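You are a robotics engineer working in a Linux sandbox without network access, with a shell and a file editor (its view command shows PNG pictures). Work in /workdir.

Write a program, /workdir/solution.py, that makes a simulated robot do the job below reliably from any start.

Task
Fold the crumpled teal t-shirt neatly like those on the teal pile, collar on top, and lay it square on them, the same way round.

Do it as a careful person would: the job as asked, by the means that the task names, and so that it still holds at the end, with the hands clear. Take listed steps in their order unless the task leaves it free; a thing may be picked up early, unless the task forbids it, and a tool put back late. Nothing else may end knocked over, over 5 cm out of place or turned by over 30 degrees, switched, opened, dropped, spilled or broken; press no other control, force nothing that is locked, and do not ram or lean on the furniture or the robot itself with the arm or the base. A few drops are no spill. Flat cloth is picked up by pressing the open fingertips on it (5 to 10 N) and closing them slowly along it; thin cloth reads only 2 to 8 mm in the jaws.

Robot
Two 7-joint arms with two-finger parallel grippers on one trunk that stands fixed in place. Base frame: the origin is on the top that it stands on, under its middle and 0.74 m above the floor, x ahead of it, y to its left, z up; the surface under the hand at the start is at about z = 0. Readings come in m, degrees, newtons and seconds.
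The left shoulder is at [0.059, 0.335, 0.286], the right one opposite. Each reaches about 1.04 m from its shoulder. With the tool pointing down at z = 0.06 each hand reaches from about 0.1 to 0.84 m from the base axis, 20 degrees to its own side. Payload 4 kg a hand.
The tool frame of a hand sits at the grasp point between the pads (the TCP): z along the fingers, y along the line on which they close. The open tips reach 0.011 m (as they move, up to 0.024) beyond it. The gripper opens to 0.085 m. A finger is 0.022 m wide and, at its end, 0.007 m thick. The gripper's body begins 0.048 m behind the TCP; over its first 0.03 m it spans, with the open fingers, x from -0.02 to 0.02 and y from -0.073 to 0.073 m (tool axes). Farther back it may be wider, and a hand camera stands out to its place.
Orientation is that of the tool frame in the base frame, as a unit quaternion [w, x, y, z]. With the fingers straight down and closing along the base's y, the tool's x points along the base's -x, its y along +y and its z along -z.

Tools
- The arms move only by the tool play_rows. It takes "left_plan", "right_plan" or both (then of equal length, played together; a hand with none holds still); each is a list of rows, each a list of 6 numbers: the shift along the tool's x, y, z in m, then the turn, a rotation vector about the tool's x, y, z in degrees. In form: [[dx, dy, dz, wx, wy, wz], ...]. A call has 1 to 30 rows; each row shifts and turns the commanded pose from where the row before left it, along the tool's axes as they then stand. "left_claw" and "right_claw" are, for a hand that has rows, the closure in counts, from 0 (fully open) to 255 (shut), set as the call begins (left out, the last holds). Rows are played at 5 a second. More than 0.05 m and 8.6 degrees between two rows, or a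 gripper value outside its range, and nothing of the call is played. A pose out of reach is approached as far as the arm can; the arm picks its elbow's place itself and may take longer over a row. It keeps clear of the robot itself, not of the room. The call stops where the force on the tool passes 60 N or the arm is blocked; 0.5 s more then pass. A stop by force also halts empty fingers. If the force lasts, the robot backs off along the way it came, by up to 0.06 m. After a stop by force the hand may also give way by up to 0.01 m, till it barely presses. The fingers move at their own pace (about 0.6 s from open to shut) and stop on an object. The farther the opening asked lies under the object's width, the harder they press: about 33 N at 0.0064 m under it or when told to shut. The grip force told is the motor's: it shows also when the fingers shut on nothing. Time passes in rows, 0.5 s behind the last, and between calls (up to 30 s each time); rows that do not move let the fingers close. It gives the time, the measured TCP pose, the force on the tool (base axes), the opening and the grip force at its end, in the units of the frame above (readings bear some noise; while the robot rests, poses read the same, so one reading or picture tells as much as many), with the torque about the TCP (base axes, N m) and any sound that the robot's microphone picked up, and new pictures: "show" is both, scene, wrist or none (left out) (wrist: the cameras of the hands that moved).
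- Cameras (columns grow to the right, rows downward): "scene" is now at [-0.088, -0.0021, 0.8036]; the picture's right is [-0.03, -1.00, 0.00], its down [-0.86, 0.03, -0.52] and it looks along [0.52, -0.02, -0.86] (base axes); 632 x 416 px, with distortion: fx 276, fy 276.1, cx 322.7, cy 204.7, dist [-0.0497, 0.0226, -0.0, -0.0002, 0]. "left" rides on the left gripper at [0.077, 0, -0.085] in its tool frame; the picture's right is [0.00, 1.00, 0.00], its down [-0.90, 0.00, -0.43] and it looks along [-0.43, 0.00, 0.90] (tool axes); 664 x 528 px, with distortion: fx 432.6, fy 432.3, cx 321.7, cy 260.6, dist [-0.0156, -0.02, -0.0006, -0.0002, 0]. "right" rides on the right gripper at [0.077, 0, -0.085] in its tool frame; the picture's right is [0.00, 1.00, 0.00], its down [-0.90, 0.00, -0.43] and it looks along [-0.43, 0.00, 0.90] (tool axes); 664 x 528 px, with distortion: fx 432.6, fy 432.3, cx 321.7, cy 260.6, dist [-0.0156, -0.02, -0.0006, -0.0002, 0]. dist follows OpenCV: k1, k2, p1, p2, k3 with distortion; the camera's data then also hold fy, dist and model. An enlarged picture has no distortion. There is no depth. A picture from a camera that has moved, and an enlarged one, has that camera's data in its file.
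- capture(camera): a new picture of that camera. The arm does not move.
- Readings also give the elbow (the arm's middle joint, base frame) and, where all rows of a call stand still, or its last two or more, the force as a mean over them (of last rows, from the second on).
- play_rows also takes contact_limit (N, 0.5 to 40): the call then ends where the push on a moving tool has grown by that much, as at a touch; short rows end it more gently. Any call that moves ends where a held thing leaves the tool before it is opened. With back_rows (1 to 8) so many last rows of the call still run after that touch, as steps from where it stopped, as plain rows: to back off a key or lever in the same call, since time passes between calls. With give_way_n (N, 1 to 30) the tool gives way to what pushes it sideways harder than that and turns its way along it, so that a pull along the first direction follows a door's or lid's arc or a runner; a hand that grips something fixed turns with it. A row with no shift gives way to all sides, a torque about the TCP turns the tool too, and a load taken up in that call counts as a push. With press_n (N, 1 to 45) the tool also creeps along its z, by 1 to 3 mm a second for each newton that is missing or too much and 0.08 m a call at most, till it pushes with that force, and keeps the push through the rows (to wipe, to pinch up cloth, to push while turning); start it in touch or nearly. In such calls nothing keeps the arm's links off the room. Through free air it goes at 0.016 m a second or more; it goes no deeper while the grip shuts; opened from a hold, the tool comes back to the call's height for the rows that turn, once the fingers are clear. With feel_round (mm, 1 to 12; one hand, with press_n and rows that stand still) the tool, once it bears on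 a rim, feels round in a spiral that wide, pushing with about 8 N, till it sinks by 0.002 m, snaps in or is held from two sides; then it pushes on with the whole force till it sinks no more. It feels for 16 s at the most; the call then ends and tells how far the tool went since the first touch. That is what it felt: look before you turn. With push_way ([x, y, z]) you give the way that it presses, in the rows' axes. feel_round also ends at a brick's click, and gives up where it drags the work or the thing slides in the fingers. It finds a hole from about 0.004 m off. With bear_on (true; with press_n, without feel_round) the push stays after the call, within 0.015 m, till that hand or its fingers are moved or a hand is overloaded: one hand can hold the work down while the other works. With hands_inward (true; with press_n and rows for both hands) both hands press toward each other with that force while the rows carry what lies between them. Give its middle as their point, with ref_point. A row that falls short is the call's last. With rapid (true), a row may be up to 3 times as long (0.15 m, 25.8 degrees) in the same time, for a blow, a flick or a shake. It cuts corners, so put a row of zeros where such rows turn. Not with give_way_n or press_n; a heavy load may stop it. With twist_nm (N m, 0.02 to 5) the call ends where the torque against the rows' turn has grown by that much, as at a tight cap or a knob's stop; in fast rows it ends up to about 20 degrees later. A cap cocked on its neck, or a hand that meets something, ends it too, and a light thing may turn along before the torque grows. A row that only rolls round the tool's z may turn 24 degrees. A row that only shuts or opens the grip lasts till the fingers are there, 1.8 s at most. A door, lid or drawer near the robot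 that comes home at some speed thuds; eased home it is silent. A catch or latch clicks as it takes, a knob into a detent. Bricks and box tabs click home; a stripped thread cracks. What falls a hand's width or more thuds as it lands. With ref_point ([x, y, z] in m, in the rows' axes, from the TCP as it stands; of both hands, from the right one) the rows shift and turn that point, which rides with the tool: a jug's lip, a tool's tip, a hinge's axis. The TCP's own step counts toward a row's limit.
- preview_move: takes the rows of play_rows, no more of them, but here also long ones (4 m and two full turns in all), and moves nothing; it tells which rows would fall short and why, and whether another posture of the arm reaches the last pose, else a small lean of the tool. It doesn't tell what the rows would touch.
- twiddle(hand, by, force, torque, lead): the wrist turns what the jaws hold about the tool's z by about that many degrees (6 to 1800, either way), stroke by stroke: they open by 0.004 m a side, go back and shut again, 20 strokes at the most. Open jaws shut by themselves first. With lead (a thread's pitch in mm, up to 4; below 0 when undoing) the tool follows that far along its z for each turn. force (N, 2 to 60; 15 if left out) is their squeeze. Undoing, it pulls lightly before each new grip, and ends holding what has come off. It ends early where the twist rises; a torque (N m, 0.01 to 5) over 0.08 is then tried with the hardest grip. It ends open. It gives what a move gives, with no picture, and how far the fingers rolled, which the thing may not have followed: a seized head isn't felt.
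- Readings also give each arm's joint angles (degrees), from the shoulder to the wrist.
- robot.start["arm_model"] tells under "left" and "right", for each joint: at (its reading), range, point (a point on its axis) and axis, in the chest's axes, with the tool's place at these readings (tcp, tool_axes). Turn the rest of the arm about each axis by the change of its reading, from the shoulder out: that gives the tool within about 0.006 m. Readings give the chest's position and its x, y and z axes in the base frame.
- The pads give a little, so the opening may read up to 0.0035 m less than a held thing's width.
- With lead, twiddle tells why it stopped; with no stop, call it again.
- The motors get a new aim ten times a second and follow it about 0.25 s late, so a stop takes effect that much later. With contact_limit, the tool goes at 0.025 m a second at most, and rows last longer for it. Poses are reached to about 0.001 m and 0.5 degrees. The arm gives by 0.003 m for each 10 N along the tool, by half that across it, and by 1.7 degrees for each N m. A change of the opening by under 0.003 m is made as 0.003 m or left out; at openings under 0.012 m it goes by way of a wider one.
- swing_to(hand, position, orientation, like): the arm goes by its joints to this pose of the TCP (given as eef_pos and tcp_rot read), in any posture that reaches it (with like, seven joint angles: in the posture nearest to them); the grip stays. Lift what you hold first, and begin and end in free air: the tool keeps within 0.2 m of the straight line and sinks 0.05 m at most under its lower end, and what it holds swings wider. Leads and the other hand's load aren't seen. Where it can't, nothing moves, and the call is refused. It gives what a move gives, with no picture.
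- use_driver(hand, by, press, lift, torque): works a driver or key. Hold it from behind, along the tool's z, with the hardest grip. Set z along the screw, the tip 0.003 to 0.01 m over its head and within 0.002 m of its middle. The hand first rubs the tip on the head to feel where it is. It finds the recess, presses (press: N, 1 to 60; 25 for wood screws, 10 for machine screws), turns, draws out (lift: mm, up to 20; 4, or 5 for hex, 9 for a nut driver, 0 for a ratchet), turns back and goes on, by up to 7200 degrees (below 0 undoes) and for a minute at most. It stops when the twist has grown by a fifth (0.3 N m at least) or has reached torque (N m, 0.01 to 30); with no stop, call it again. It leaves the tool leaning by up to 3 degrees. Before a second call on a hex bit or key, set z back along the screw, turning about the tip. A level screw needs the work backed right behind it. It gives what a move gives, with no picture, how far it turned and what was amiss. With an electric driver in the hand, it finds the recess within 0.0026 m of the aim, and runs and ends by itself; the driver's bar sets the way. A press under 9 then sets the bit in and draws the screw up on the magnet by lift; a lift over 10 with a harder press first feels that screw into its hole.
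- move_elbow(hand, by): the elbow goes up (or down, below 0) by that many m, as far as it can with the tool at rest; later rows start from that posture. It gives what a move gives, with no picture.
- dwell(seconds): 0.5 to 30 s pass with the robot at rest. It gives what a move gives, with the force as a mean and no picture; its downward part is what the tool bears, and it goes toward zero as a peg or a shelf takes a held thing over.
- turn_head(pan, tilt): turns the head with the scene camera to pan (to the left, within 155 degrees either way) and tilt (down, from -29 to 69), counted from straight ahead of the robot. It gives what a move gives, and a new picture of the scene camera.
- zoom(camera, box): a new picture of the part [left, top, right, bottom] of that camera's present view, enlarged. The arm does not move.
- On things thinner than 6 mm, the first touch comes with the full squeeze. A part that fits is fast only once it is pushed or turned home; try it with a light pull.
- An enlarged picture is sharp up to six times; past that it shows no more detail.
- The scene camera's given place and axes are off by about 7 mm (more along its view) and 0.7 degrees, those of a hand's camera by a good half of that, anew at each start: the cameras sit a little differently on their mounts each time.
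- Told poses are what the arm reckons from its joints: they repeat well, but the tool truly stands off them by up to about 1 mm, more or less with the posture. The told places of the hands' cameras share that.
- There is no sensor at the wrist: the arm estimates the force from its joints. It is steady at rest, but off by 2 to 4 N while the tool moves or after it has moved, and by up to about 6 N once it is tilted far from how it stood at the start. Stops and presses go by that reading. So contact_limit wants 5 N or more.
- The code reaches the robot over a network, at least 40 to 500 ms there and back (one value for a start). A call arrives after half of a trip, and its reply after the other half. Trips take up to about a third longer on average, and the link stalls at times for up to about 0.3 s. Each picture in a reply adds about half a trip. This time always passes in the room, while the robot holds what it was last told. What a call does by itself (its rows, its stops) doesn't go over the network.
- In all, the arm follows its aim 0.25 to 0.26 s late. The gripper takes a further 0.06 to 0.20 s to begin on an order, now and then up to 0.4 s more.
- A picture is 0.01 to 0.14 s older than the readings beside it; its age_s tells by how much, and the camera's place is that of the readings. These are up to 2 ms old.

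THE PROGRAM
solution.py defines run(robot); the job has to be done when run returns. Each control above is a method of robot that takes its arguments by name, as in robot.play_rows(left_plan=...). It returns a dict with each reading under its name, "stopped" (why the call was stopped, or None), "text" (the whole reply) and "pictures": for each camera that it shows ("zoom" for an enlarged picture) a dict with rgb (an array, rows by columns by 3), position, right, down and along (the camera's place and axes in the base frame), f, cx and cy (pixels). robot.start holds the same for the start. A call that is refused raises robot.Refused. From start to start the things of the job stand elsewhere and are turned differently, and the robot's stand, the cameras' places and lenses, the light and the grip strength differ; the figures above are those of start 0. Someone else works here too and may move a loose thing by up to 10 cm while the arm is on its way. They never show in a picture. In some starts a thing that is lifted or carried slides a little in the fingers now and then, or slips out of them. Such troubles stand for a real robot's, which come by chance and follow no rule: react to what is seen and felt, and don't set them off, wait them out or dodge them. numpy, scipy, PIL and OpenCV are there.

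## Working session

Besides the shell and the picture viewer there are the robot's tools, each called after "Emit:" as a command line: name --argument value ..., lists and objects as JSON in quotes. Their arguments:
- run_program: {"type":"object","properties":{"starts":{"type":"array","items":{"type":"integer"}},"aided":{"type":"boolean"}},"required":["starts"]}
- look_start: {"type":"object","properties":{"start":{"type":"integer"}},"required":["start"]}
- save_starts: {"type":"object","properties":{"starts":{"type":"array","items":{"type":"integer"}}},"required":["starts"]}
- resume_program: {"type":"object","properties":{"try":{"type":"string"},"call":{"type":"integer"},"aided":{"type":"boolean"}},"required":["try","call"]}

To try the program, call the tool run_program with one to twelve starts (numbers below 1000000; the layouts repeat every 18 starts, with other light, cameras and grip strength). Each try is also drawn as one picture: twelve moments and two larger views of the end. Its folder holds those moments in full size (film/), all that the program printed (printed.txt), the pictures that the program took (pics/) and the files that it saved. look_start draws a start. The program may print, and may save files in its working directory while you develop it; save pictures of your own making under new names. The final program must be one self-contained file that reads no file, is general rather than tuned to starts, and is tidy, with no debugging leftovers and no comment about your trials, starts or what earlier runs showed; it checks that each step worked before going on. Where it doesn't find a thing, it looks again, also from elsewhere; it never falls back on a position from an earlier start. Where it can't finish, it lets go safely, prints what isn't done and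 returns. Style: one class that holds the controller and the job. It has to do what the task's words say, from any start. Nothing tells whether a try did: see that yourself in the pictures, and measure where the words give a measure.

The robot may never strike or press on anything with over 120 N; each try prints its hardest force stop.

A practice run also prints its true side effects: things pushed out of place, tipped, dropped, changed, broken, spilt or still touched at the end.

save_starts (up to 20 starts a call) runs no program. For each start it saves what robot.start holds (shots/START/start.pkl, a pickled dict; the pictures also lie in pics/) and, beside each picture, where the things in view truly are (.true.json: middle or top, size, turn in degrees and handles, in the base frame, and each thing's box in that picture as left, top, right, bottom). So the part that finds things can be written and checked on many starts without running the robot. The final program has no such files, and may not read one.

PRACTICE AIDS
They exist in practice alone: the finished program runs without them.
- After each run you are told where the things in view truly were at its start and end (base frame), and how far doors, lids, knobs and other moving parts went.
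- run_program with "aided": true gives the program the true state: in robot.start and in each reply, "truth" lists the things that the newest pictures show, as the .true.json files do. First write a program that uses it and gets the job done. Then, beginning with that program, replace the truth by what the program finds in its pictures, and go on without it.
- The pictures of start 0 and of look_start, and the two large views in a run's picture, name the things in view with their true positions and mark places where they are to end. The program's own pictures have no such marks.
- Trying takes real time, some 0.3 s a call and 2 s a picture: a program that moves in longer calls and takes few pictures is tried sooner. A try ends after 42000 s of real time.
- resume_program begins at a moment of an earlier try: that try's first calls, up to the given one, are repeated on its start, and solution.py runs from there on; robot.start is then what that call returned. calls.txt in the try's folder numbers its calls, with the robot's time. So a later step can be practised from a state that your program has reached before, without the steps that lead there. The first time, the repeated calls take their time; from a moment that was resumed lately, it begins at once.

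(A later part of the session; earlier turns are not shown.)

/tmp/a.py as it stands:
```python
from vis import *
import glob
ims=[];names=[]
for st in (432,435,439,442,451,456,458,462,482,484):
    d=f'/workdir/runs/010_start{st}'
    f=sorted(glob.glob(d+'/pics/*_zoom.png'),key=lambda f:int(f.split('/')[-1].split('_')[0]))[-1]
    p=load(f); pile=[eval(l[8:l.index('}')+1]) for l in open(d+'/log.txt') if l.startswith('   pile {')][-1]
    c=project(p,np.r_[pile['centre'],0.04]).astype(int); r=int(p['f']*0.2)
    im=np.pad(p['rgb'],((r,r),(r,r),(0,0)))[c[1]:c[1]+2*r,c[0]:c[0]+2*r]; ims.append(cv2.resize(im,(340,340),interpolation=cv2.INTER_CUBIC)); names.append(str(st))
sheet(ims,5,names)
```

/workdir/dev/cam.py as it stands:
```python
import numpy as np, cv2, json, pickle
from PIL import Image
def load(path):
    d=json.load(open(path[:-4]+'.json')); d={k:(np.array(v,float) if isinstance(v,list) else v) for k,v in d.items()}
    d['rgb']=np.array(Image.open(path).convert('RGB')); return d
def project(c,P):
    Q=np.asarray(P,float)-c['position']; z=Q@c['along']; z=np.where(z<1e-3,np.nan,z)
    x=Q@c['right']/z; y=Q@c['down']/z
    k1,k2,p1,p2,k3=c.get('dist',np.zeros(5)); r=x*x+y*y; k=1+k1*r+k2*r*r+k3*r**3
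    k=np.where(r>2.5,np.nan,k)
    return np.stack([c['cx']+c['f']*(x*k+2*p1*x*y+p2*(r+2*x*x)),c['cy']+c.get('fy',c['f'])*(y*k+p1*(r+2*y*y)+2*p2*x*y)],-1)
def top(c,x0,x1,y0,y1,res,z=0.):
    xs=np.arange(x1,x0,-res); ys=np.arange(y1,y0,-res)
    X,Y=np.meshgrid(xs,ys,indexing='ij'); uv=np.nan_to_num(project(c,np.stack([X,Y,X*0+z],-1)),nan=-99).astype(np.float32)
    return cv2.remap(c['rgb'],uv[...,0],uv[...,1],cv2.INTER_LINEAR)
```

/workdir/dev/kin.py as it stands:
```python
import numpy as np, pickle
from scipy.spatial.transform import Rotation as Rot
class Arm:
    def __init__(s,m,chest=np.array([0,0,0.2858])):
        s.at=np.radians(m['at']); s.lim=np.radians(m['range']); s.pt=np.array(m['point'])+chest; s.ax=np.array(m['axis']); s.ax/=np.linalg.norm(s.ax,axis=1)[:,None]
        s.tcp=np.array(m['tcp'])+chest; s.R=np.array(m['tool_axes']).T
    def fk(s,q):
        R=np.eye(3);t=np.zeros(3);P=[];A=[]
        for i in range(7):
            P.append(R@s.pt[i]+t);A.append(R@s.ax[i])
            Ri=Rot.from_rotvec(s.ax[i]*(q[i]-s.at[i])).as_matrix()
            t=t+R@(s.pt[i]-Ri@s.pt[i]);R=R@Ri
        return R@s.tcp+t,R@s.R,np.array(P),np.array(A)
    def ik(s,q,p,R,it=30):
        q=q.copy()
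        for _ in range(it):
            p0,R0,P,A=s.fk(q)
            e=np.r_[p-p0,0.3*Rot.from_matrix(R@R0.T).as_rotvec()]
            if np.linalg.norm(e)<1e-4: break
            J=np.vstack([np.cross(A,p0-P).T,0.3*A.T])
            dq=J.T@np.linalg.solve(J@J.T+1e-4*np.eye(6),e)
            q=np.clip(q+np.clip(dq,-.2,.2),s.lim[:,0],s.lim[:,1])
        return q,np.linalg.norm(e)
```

View /workdir/pics/m.png

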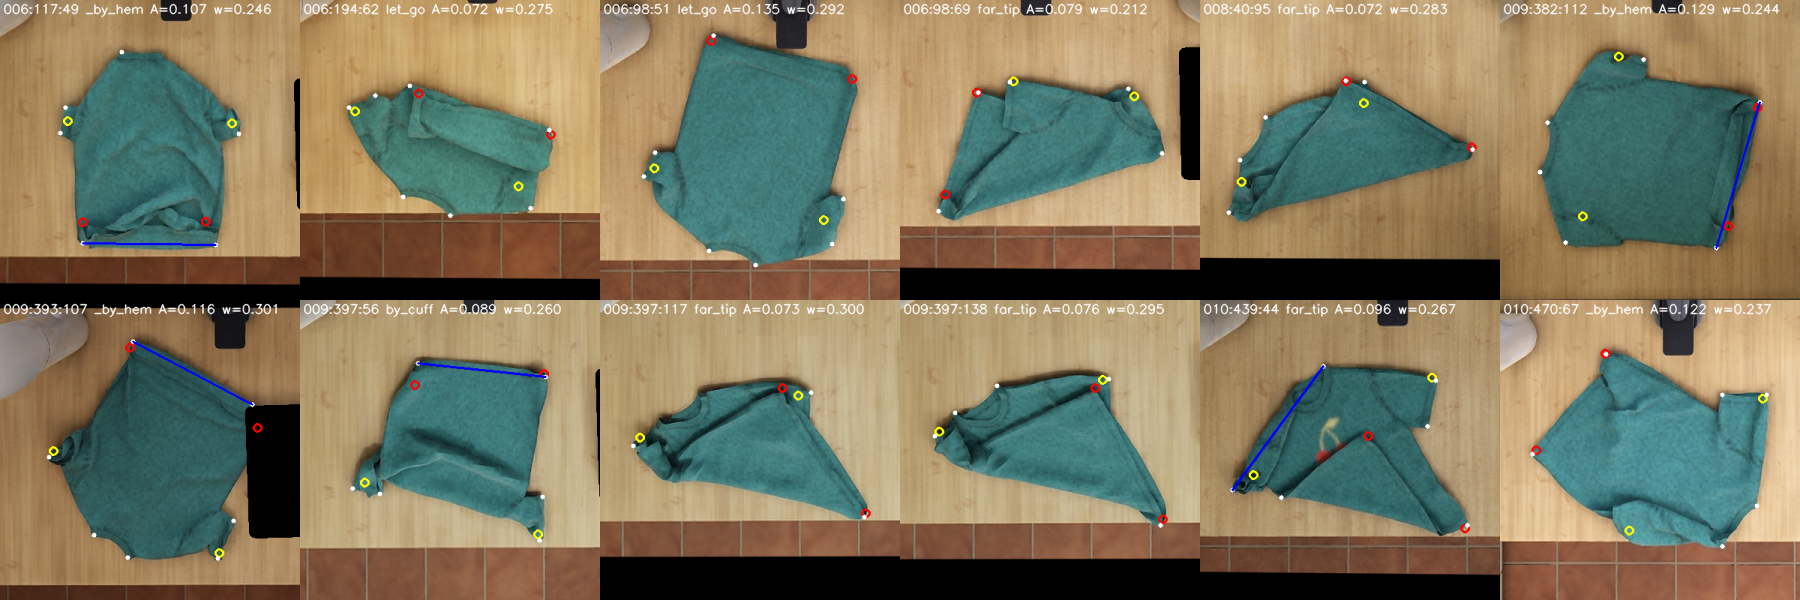

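```bash
cd /workdir/dev; cp /tmp/a.py t_a.py; python3 t_a.py; cat vis.py mock.py | head -120
```

```text
import sys,glob,time,os
for f in ('p0_head','p1_vision','p2_shape','p3_arm'): exec(open(f'/workdir/src/{f}.py').read())
from cam import load
np.set_printoptions(precision=3,suppress=True,linewidth=200)
def px(p): c=point_cells(p); return (int(c[1]),int(c[0]))
def crop(im,c,r=0.33):
    i,j=point_cells(c); n=int(r/CELL); im=np.pad(im,((n,n),(n,n),(0,0)))
    return np.ascontiguousarray(im[i:i+2*n,j:j+2*n][::-1,::-1])
def sheet(ims,cols,names=None,w=None,out='/workdir/pics/m.png'):
    if w: ims=[cv2.resize(i,(w,int(w*i.shape[0]/i.shape[1])),interpolation=cv2.INTER_AREA) for i in ims]
    for i,n in zip(ims,names or []):
        for k,l in enumerate(n.split('\n')): cv2.putText(i,l,(3,13+14*k),cv2.FONT_HERSHEY_SIMPLEX,0.42,(255,255,255),1,cv2.LINE_AA)
    ims=ims+[np.zeros_like(ims[0])]*(-len(ims)%cols)
    cv2.imwrite(out,np.vstack([np.hstack(ims[k:k+cols]) for k in range(0,len(ims),cols)])[...,::-1])
import numpy as np, pickle, glob, sys, os
from scipy.spatial.transform import Rotation as Rot
from cam import load
from kin import Arm
import types; _O=np.ones((800,1280)); ONES=types.SimpleNamespace(walls=_O,pile=_O,top=0)
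class Mock:
    Refused=type('Refused',(Exception,),{})
    def __init__(s,ns,start,script):
        s.ns=ns; s.start=pickle.load(open(f'/workdir/shots/{start}/start.pkl','rb')); s.script=script; s.t=0; s.st=dict(s.start); s.truth=None
        s.P={};s.az={}
        for h in ('left','right'):
            R=Rot.from_quat(np.roll(s.start[h+'_tcp_rot'],-1)).as_matrix(); s.P[h]=(np.array(s.start[h+'_eef_pos']),R)
            fa=ns['bearing'](np.array(s.start[h+'_eef_pos'])-s.start[h+'_elbow'])
            s.az[h]=ns['read_pose'](s.start,h,fa-ns['SIDE'][h]*s.start[h+'_joint angles'][6])[3]
        s.calls=0; s.arm={h:Arm(s.start['arm_model'][h]) for h in s.P}; s.q={h:np.radians(s.start[h+'_joint angles']) for h in s.P}; s.walls=[]; s.minwall=9; s.mingap=9; s.swings=0
    def swing_to(s,hand,position,orientation,like):
        R=Rot.from_quat(np.roll(orientation,-1)).as_matrix(); q,e=s.arm[hand].ik(np.radians(like),np.array(position),R); assert e<1e-3 and np.degrees(abs(q-np.radians(like))).max()<15,(like,np.degrees(q))
        if np.linalg.norm(s.P[hand][0]-position)>0.01: print('   far swing',hand,s.P[hand][0])
        s.az[hand]=-like[6]*s.ns['SIDE'][hand]; s.q[hand]=q; s.P[hand]=(np.array(position),R); s.t+=2; s.calls+=1; s.swings+=1; return s.reply()
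    def reply(s,pics=(),stopped=None):
        r=dict(s.st); r.update(t=round(s.t,1),stopped=stopped,text='',pictures={c:s.script.picture(s,c) for c in pics})
        for h,(p,R) in s.P.items():
            r[h+'_joint angles']=np.degrees(s.q[h]).round(1).tolist(); r[h+'_elbow']=s.arm[h].fk(s.q[h])[2][3].tolist()
            r[h+'_eef_pos']=p.tolist(); r[h+'_tcp_rot']=np.roll(Rot.from_matrix(R).as_quat(),1).tolist()
        if s.truth: r['truth']=s.truth
        return r
    def poses(s):
        out={}
        for h,(p,R) in s.P.items():
            out[h]=s.ns['read_pose']({h+'_eef_pos':p,h+'_tcp_rot':np.roll(Rot.from_matrix(R).as_quat(),1)},h,s.az[h]); s.az[h]=out[h][3]
        return out
    def play_rows(s,left_plan=None,right_plan=None,left_claw=None,right_claw=None,show=None,contact_limit=None,**k):
        s.calls+=1
        pl={h:p for h,p in (('left',left_plan),('right',right_plan)) if p is not None}
        n=len(next(iter(pl.values()))); assert 1<=n<=30 and all(len(p)==n for p in pl.values())
        for h,c in (('left',left_claw),('right',right_claw)):
            if c is not None: assert h in pl and 0<=c<=255 and isinstance(c,int); s.st[h+'_opening']=max(0.0036,0.0855*(1-c/255))
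        worst={};stopped=None
        for i in range(n):
            for h in pl:
                r=np.array(pl[h][i]); assert np.isfinite(r).all() and np.linalg.norm(r[:3])<=0.05 and np.linalg.norm(r[3:])<=8.6,(r,)
                p,R=s.P[h]; s.P[h]=(p+R@r[:3],R@Rot.from_rotvec(r[3:],degrees=True).as_matrix())
            Q=s.poses(); B={}; tests=[]
            for h in Q:
                if h in pl: s.q[h],e=s.arm[h].ik(s.q[h],*s.P[h]); tests+=[(h+' ik',0.002-e),(h+' lim',0.2*(np.minimum(s.q[h]-s.arm[h].lim[:,0],s.arm[h].lim[:,1]-s.q[h]).min()-0.005))]
                J=s.arm[h].fk(s.q[h])[2]; B[h],mg=s.ns['arm_balls'](Q[h],s.P[h][1],J[3],s.ns['SHOULDER'][h],ONES); tests+=[(h+' trunk',mg[0]),(h+' table',mg[1])]
                for o,n_ in s.walls:
                    w=((B[h][0][:,:2]-o)@n_-B[h][1]).min(); s.minwall=min(s.minwall,w); tests.append((h+' wall',w-0.01))
            g=s.ns['gap'](B['left'],B['right']); s.mingap=min(s.mingap,g)
            for key,v in tests+[('gap',g)]:
                if v<worst.get(key,(0.0,))[0]: worst[key]=(round(float(v),3),Q['left'].round(2).tolist(),Q['right'].round(2).tolist())
            s.t+=0.2
            if contact_limit and i==n//2: stopped='stopped by contact'; break
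        s.t+=0.7
        if worst: print('   WARN call',s.calls,worst)
        return s.reply({'wrist':list(pl),'scene':['scene'],'both':['scene',*pl]}.get(show,()),stopped)
    def turn_head(s,pan,tilt): s.t+=1; return s.reply(['scene'])
    def zoom(s,camera,box): return s.reply(['zoom'])
    def capture(s,camera): return s.reply([camera])
```

View /workdir/pics/m.png

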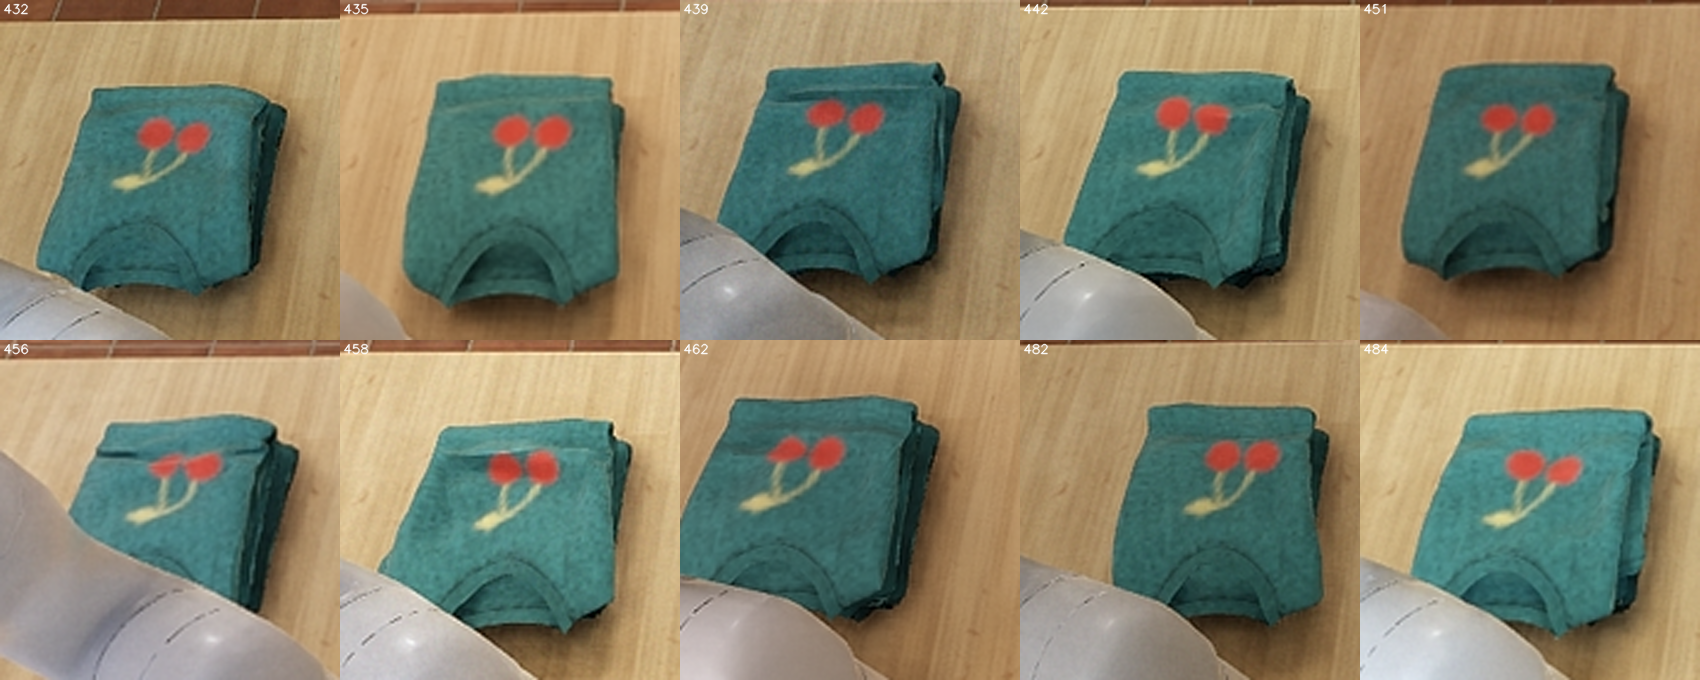

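```bash
cd /workdir/dev; for s in 432 435 439 442 451 456 458 462 482 484; do echo == $s; awk '/== fold_side 1/{on=1} on' /workdir/runs/010_start$s/log.txt | grep -E "FRAME|SCENE|LOOK" | sed -e "s/.*top_z.: /      top /" | cut -c1-200 | paste -sd' ' | sed -e 's/FRAME/\nFRAME/g' -e 's/  */ /g'; awk '/== put_on_pile/{on=1} on' /workdir/runs/010_start$s/log.txt | grep -E " l: .* r: " | sed -e 's/e\[[^]]*\] j\[[^]]*\]//g' | tail -7 | sed -n '1p;4,5p'; done
```

```text
== 432
 top 0.037} 
FRAME o=[0.197 0.22 ] a=-63.9 L=0.434 W=0.251 neck=0.042 res=3.5 left=[121. 127. 137. 138. 135.] right=[123. 126. 127. 177. 138.] out=[3, 50] drop=[25. 16.] top 0.04} SCENE o=[0.227 0.244] a=-62.6 L=0.434 W=0.167 
FRAME o=[0.226 0.242] a=-62.7 L=0.433 W=0.167 neck=0.000 res=3.1 left=[80. 84. 91. 93. 91.] right=[79. 84. 85. 86. 90.] out=[4, 5] drop=[22. 14.] top 0.037} SCENE o=[0.326 0.06 ] a=-65.4 L=0.214 W=0.180 
FRAME o=[0.32 0.058] a=-61.7 L=0.214 W=0.181 neck=-0.002 res=3.2 left=[90. 90. 90. 90. 86.] right=[89. 91. 88. 91. 90.] out=[2, 1] drop=[21. 16.]
119 t=306.1 w=4572 n=1  l: [0.385 0.082 0.008] [ 28. -10.  -6.] F[-1.  0. 14.] o=0.0072  r: [0.265 0.022 0.009] [28. 12.  6.] F[-0.  0. 11.] o=0.0044 
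122 t=319.0 w=5062 n=18  l: [0.42  0.514 0.053] [ 92. -15.  -0.] F[-3.  4.  6.] o=0.0068  r: [0.426 0.379 0.057] [92. -8. 26.] F[-3.  2.  3.] o=0.0036 
123 t=322.1 w=5361 n=1  l: [0.42  0.514 0.053] [ 92. -15.  -0.] F[-1.  3.  0.] o=0.0448  r: [0.425 0.379 0.054] [91. -8. 26.] F[-0.  1.  1.] o=0.0448 
== 435
 top 0.036} 
FRAME o=[0.357 0.11 ] a=-103.1 L=0.432 W=0.261 neck=0.038 res=5.2 left=[123. 131. 132. 133. 133.] right=[130. 131. 134. 185. 134.] out=[4, 58] drop=[18. 18.] top 0.039} SCENE o=[0.392 0.103] a=-101.5 L=0.430 W=0.168 
FRAME o=[0.389 0.104] a=-101.2 L=0.431 W=0.169 neck=-0.008 res=4.4 left=[77. 85. 89. 89. 88.] right=[82. 84. 87. 89. 94.] out=[4, 7] drop=[16. 25.] top 0.048} SCENE o=[ 0.349 -0.102] a=-102.7 L=0.215 W=0.179 
FRAME o=[ 0.35 -0.101] a=-100.7 L=0.214 W=0.178 neck=-0.006 res=4.2 left=[88. 88. 89. 88. 88.] right=[88. 88. 89. 90. 88.] out=[1, 2] drop=[17. 9.]
137 t=348.3 w=5796 n=1  l: [ 0.414 -0.123  0.008] [-11.  -8.   2.] F[-2.  2.  5.] o=0.0066  r: [ 0.284 -0.098  0.009] [-11.  17.  -3.] F[ 2. -5. 16.] o=0.0059 
140 t=361.9 w=6350 n=18  l: [0.373 0.359 0.058] [ 92. -14.  -5.] F[-2. -1.  4.] o=0.0056  r: [0.378 0.229 0.061] [ 91. -15.  21.] F[1. 2. 2.] o=0.0049 
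141 t=363.2 w=6377 n=1  l: [0.373 0.36  0.057] [ 92. -14.  -5.] F[-2. -0.  3.] o=0.0448  r: [0.378 0.228 0.06 ] [ 91. -15.  21.] F[3. 2. 0.] o=0.0448 
== 439
 top 0.033} 
FRAME o=[ 0.213 -0.24 ] a=58.6 L=0.428 W=0.246 neck=0.048 res=2.1 left=[112. 125. 129. 127. 127.] right=[126. 123. 124. 176. 130.] out=[3, 52] drop=[46. 14.] top 0.038} SCENE o=[ 0.171 -0.227] a=57.2 L=0.435 W=0.168 
FRAME o=[ 0.172 -0.226] a=57.1 L=0.435 W=0.165 neck=0.008 res=2.6 left=[76. 83. 86. 87. 89.] right=[76. 84. 86. 88. 89.] out=[4, 4] drop=[20. 13.] top 0.037} SCENE o=[ 0.295 -0.053] a=59.6 L=0.209 W=0.183 
FRAME o=[ 0.292 -0.052] a=58.0 L=0.214 W=0.178 neck=0.006 res=3.4 left=[89. 89. 89. 89. 90.] right=[88. 89. 90. 90. 89.] out=[1, 2] drop=[21. 16.]
131 t=354.1 w=5234 n=1  l: [ 0.242 -0.013  0.008] [-32.   6.  -4.] F[ 1.  2. 10.] o=0.0069  r: [ 0.353 -0.079  0.009] [-32. -16.  11.] F[0. 2. 5.] o=0.0055 
134 t=367.4 w=5987 n=19  l: [0.369 0.458 0.057] [-89. -16.  -6.] F[-2.  1.  1.] o=0.0064  r: [0.373 0.328 0.062] [-88. -15.  20.] F[-2.  2. -2.] o=0.0048 
135 t=369.0 w=6030 n=1  l: [0.369 0.459 0.056] [-89. -15.  -6.] F[1. 2. 0.] o=0.0444  r: [0.373 0.328 0.062] [-89. -15.  20.] F[-1.  2. -2.] o=0.0444 
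== 442
 top 0.032} 
FRAME o=[ 0.202 -0.242] a=57.3 L=0.425 W=0.252 neck=0.044 res=3.0 left=[122. 126. 124. 122. 122.] right=[130. 126. 126. 174. 144.] out=[4, 47] drop=[55. 12.] top 0.036} SCENE o=[ 0.175 -0.237] a=58.9 L=0.435 W=0.175 
FRAME o=[ 0.175 -0.235] a=58.5 L=0.434 W=0.171 neck=0.002 res=2.3 left=[86. 85. 86. 85. 87.] right=[81. 86. 88. 86. 84.] out=[1, 3] drop=[20. 13.] top 0.034} SCENE o=[ 0.3 -0.059] a=61.8 L=0.215 W=0.184 
FRAME o=[ 0.294 -0.057] a=60.5 L=0.216 W=0.180 neck=-0.014 res=4.5 left=[93. 92. 90. 87. 84.] right=[91. 92. 90. 87. 87.] out=[3, 3] drop=[ 1. 1216.]
134 t=344.6 w=5369 n=1  l: [ 0.24  -0.02   0.008] [-30.   6.  -4.] F[ 1. -0.  7.] o=0.0059  r: [ 0.357 -0.082  0.009] [-29. -17.  10.] F[-1.  0. 13.] o=0.0066 
137 t=357.0 w=5984 n=18  l: [0.373 0.459 0.056] [-89. -15.  -6.] F[-1. -0.  4.] o=0.0056  r: [0.372 0.329 0.061] [-88. -15.  20.] F[-1.  0.  1.] o=0.0056 
138 t=358.4 w=6018 n=1  l: [0.373 0.459 0.056] [-89. -15.  -6.] F[0. 1. 0.] o=0.0448  r: [0.372 0.328 0.059] [-88. -15.  20.] F[ 0.  1. -0.] o=0.0444 
== 451
 top 0.031} 
FRAME o=[ 0.237 -0.243] a=56.3 L=0.429 W=0.250 neck=0.042 res=3.6 left=[124. 125. 126. 126. 126.] right=[123. 125. 124. 170. 133.] out=[1, 48] drop=[20. 14.] top 0.045} SCENE o=[ 0.207 -0.23 ] a=57.4 L=0.431 W=0.173 
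FRAME o=[ 0.206 -0.229] a=57.6 L=0.430 W=0.171 neck=0.000 res=3.3 left=[86. 86. 87. 89. 87.] right=[83. 86. 89. 87. 88.] out=[3, 2] drop=[18. 15.] top 0.039} SCENE o=[ 0.336 -0.054] a=64.0 L=0.211 W=0.190 
FRAME o=[ 0.332 -0.054] a=63.3 L=0.214 W=0.182 neck=0.000 res=3.3 left=[91. 92. 91. 89. 86.] right=[91. 93. 91. 90. 89.] out=[2, 2] drop=[16. 17.]
121 t=284.4 w=4292 n=1  l: [ 0.277 -0.019  0.008] [-26.   9.  -4.] F[ 0. -1. 10.] o=0.0058  r: [ 0.396 -0.076  0.008] [-27. -15.   7.] F[0. 1. 7.] o=0.0061 
124 t=296.1 w=4851 n=17  l: [0.422 0.41  0.057] [-89. -15. -12.] F[-1. -1.  1.] o=0.005  r: [0.425 0.278 0.057] [-89. -13.  15.] F[-1.  1.  2.] o=0.0047 
125 t=297.4 w=4898 n=1  l: [0.422 0.41  0.057] [-89. -14. -12.] F[ 1. -0. -1.] o=0.0454  r: [0.424 0.278 0.056] [-89. -13.  15.] F[0. 1. 1.] o=0.0446 
== 456
 top 0.041} 
FRAME o=[0.164 0.214] a=-63.1 L=0.434 W=0.254 neck=0.036 res=2.9 left=[126. 128. 137. 137. 134.] right=[116. 128. 132. 165. 144.] out=[3, 38] drop=[21. 14.] top 0.04} SCENE o=[0.205 0.237] a=-63.9 L=0.435 W=0.164 
FRAME o=[0.204 0.236] a=-63.4 L=0.433 W=0.163 neck=-0.008 res=3.0 left=[80. 82. 89. 90. 86.] right=[78. 82. 82. 82. 83.] out=[3, 2] drop=[ 21. 1433.] top 0.045} SCENE o=[0.307 0.043] a=-66.2 L=0.212 W=0.172 
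FRAME o=[0.304 0.044] a=-64.4 L=0.213 W=0.175 neck=-0.004 res=1.8 left=[88. 88. 87. 85. 81.] right=[89. 88. 87. 83. 83.] out=[2, 3] drop=[18. 19.]
119 t=268.9 w=4318 n=1  l: [0.37  0.062 0.007] [25. -6. -3.] F[-2. -2. 10.] o=0.006  r: [0.249 0.008 0.009] [26. 17.  8.] F[-2. -3. 14.] o=0.0072 
122 t=281.0 w=4886 n=18  l: [0.371 0.609 0.054] [ 91. -15.  -0.] F[-3.  1.  5.] o=0.0056  r: [0.376 0.477 0.059] [91. -5. 38.] F[-1.  1.  3.] o=0.0064 
123 t=283.0 w=4952 n=1  l: [0.37  0.609 0.054] [ 91. -15.  -0.] F[-1.  1. -1.] o=0.0445  r: [0.376 0.477 0.057] [91. -5. 37.] F[0. 1. 0.] o=0.0445 
== 458
 top 0.028} 
FRAME o=[ 0.124 -0.068] a=-32.9 L=0.433 W=0.250 neck=0.036 res=2.4 left=[122. 126. 128. 126. 125.] right=[127. 125. 127. 176. 137.] out=[2, 54] drop=[14. 17.] top 0.037} SCENE o=[ 0.144 -0.036] a=-32.7 L=0.431 W=0.171 
FRAME o=[ 0.146 -0.036] a=-33.0 L=0.430 W=0.169 neck=-0.002 res=2.7 left=[84. 85. 88. 87. 87.] right=[82. 85. 86. 85. 85.] out=[1, 2] drop=[15. 21.] top 0.038} SCENE o=[ 0.323 -0.155] a=-33.8 L=0.207 W=0.176 
FRAME o=[ 0.322 -0.154] a=-33.1 L=0.213 W=0.176 neck=-0.002 res=2.8 left=[90. 88. 88. 88. 88.] right=[90. 86. 88. 89. 88.] out=[2, 2] drop=[ 9. 17.]
122 t=294.1 w=4763 n=1  l: [ 0.367 -0.104  0.011] [ 57. -14. -23.] F[ 0.  0. 10.] o=0.0084  r: [ 0.293 -0.213  0.007] [57. -1. -1.] F[ 0. -0. 19.] o=0.0064 
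125 t=307.1 w=5455 n=19  l: [0.369 0.463 0.054] [ 92. -14.  -5.] F[-3. -1.  6.] o=0.008  r: [0.372 0.329 0.058] [ 91. -15.  20.] F[-2.  0.  5.] o=0.0052 
126 t=308.8 w=5595 n=1  l: [0.369 0.463 0.053] [ 92. -14.  -6.] F[-1.  1.  1.] o=0.0448  r: [0.372 0.329 0.057] [ 91. -15.  20.] F[ 1. -1.  1.] o=0.0452 
== 462
 top 0.039} 
FRAME o=[ 0.21 -0.234] a=60.1 L=0.426 W=0.247 neck=0.042 res=1.6 left=[122. 124. 125. 123. 125.] right=[123. 124. 126. 185. 133.] out=[2, 59] drop=[16. 14.] top 0.038} SCENE o=[ 0.183 -0.229] a=61.2 L=0.435 W=0.179 
FRAME o=[ 0.184 -0.228] a=61.4 L=0.436 W=0.180 neck=0.002 res=2.9 left=[86. 90. 92. 89. 88.] right=[86. 90. 89. 88. 89.] out=[4, 2] drop=[13. 23.] top 0.037} SCENE o=[ 0.297 -0.043] a=65.5 L=0.212 W=0.189 
FRAME o=[ 0.295 -0.042] a=63.3 L=0.212 W=0.183 neck=0.006 res=2.8 left=[96. 93. 91. 90. 91.] right=[91. 92. 91. 87. 87.] out=[6, 2] drop=[15. 9.]
107 t=260.9 w=3697 n=1  l: [ 0.239 -0.006  0.008] [-27.  11.  -5.] F[ 2.  1. 14.] o=0.008  r: [ 0.362 -0.063  0.008] [-27. -11.   6.] F[ 1.  2. 11.] o=0.0065 
110 t=272.8 w=4276 n=19  l: [0.37  0.514 0.055] [-89. -14.  -3.] F[ 0. -1.  5.] o=0.0072  r: [0.375 0.38  0.058] [-88. -13.  26.] F[-1. -0.  2.] o=0.0061 
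111 t=274.4 w=4360 n=1  l: [0.37  0.513 0.055] [-89. -14.  -3.] F[ 2.  0. -0.] o=0.0452  r: [0.375 0.38  0.056] [-88. -13.  26.] F[ 3.  1. -2.] o=0.0452 
== 482
 top 0.03} 
FRAME o=[0.363 0.129] a=-107.7 L=0.429 W=0.272 neck=0.040 res=3.2 left=[133. 137. 139. 139. 140.] right=[134. 136. 137. 177. 154.] out=[1, 44] drop=[23. 15.] top 0.04} SCENE o=[0.405 0.12 ] a=-105.6 L=0.427 W=0.168 
FRAME o=[0.403 0.12 ] a=-105.8 L=0.426 W=0.167 neck=-0.016 res=2.2 left=[75. 84. 87. 89. 87.] right=[80. 84. 84. 85. 87.] out=[3, 4] drop=[ 15. 1426.] top 0.051} SCENE o=[ 0.35 -0.073] a=-108.1 L=0.226 W=0.177 
FRAME o=[ 0.347 -0.073] a=-106.2 L=0.223 W=0.173 neck=-0.012 res=3.1 left=[84. 85. 88. 87. 87.] right=[90. 87. 86. 88. 88.] out=[2, 2] drop=[ 22. 1223.]
135 t=316.0 w=5336 n=1  l: [ 0.413 -0.102  0.008] [-16.  -3.   0.] F[-1.  1.  8.] o=0.0064  r: [ 0.283 -0.066  0.01 ] [-16.  22.  -7.] F[ 1. -2. 19.] o=0.0055 
138 t=329.4 w=6023 n=19  l: [0.376 0.461 0.055] [ 92. -17.  -7.] F[-1.  0.  3.] o=0.0055  r: [0.38  0.33  0.056] [ 92. -11.  18.] F[-4.  1.  4.] o=0.0039 
139 t=331.4 w=6073 n=1  l: [0.377 0.461 0.054] [ 92. -17.  -6.] F[ 0.  1. -1.] o=0.0444  r: [0.379 0.33  0.057] [ 92. -11.  18.] F[1. 3. 0.] o=0.0453 
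== 484
 top 0.034} 
FRAME o=[ 0.213 -0.242] a=56.9 L=0.431 W=0.256 neck=0.044 res=4.3 left=[122. 129. 127. 126. 125.] right=[124. 128. 126. 177. 149.] out=[3, 49] drop=[32. 16.] top 0.03} SCENE o=[ 0.188 -0.229] a=59.2 L=0.431 W=0.183 
FRAME o=[ 0.186 -0.226] a=58.9 L=0.431 W=0.181 neck=0.006 res=3.8 left=[86. 91. 88. 90. 90.] right=[89. 91. 91. 87. 89.] out=[2, 2] drop=[22. 16.] top 0.041} SCENE o=[ 0.302 -0.056] a=61.6 L=0.213 W=0.194 
FRAME o=[ 0.296 -0.052] a=59.6 L=0.216 W=0.191 neck=0.006 res=3.7 left=[96. 96. 95. 92. 90.] right=[96. 96. 95. 93. 88.] out=[2, 2] drop=[21. 16.]
117 t=299.6 w=4662 n=1  l: [ 0.246 -0.013  0.008] [-30.   6.  -4.] F[ 1.  2. 12.] o=0.0058  r: [ 0.361 -0.077  0.01 ] [-30. -16.  10.] F[ 1.  2. 12.] o=0.0061 
120 t=311.2 w=5238 n=18  l: [0.372 0.458 0.054] [-88. -15.  -6.] F[-1.  2.  4.] o=0.0058  r: [0.376 0.327 0.058] [-89. -15.  20.] F[-2.  0.  4.] o=0.0051 
121 t=312.5 w=5375 n=1  l: [0.372 0.458 0.053] [-88. -15.  -6.] F[0. 2. 1.] o=0.0445  r: [0.376 0.326 0.056] [-89. -15.  20.] F[1. 0. 0.] o=0.0448 
```

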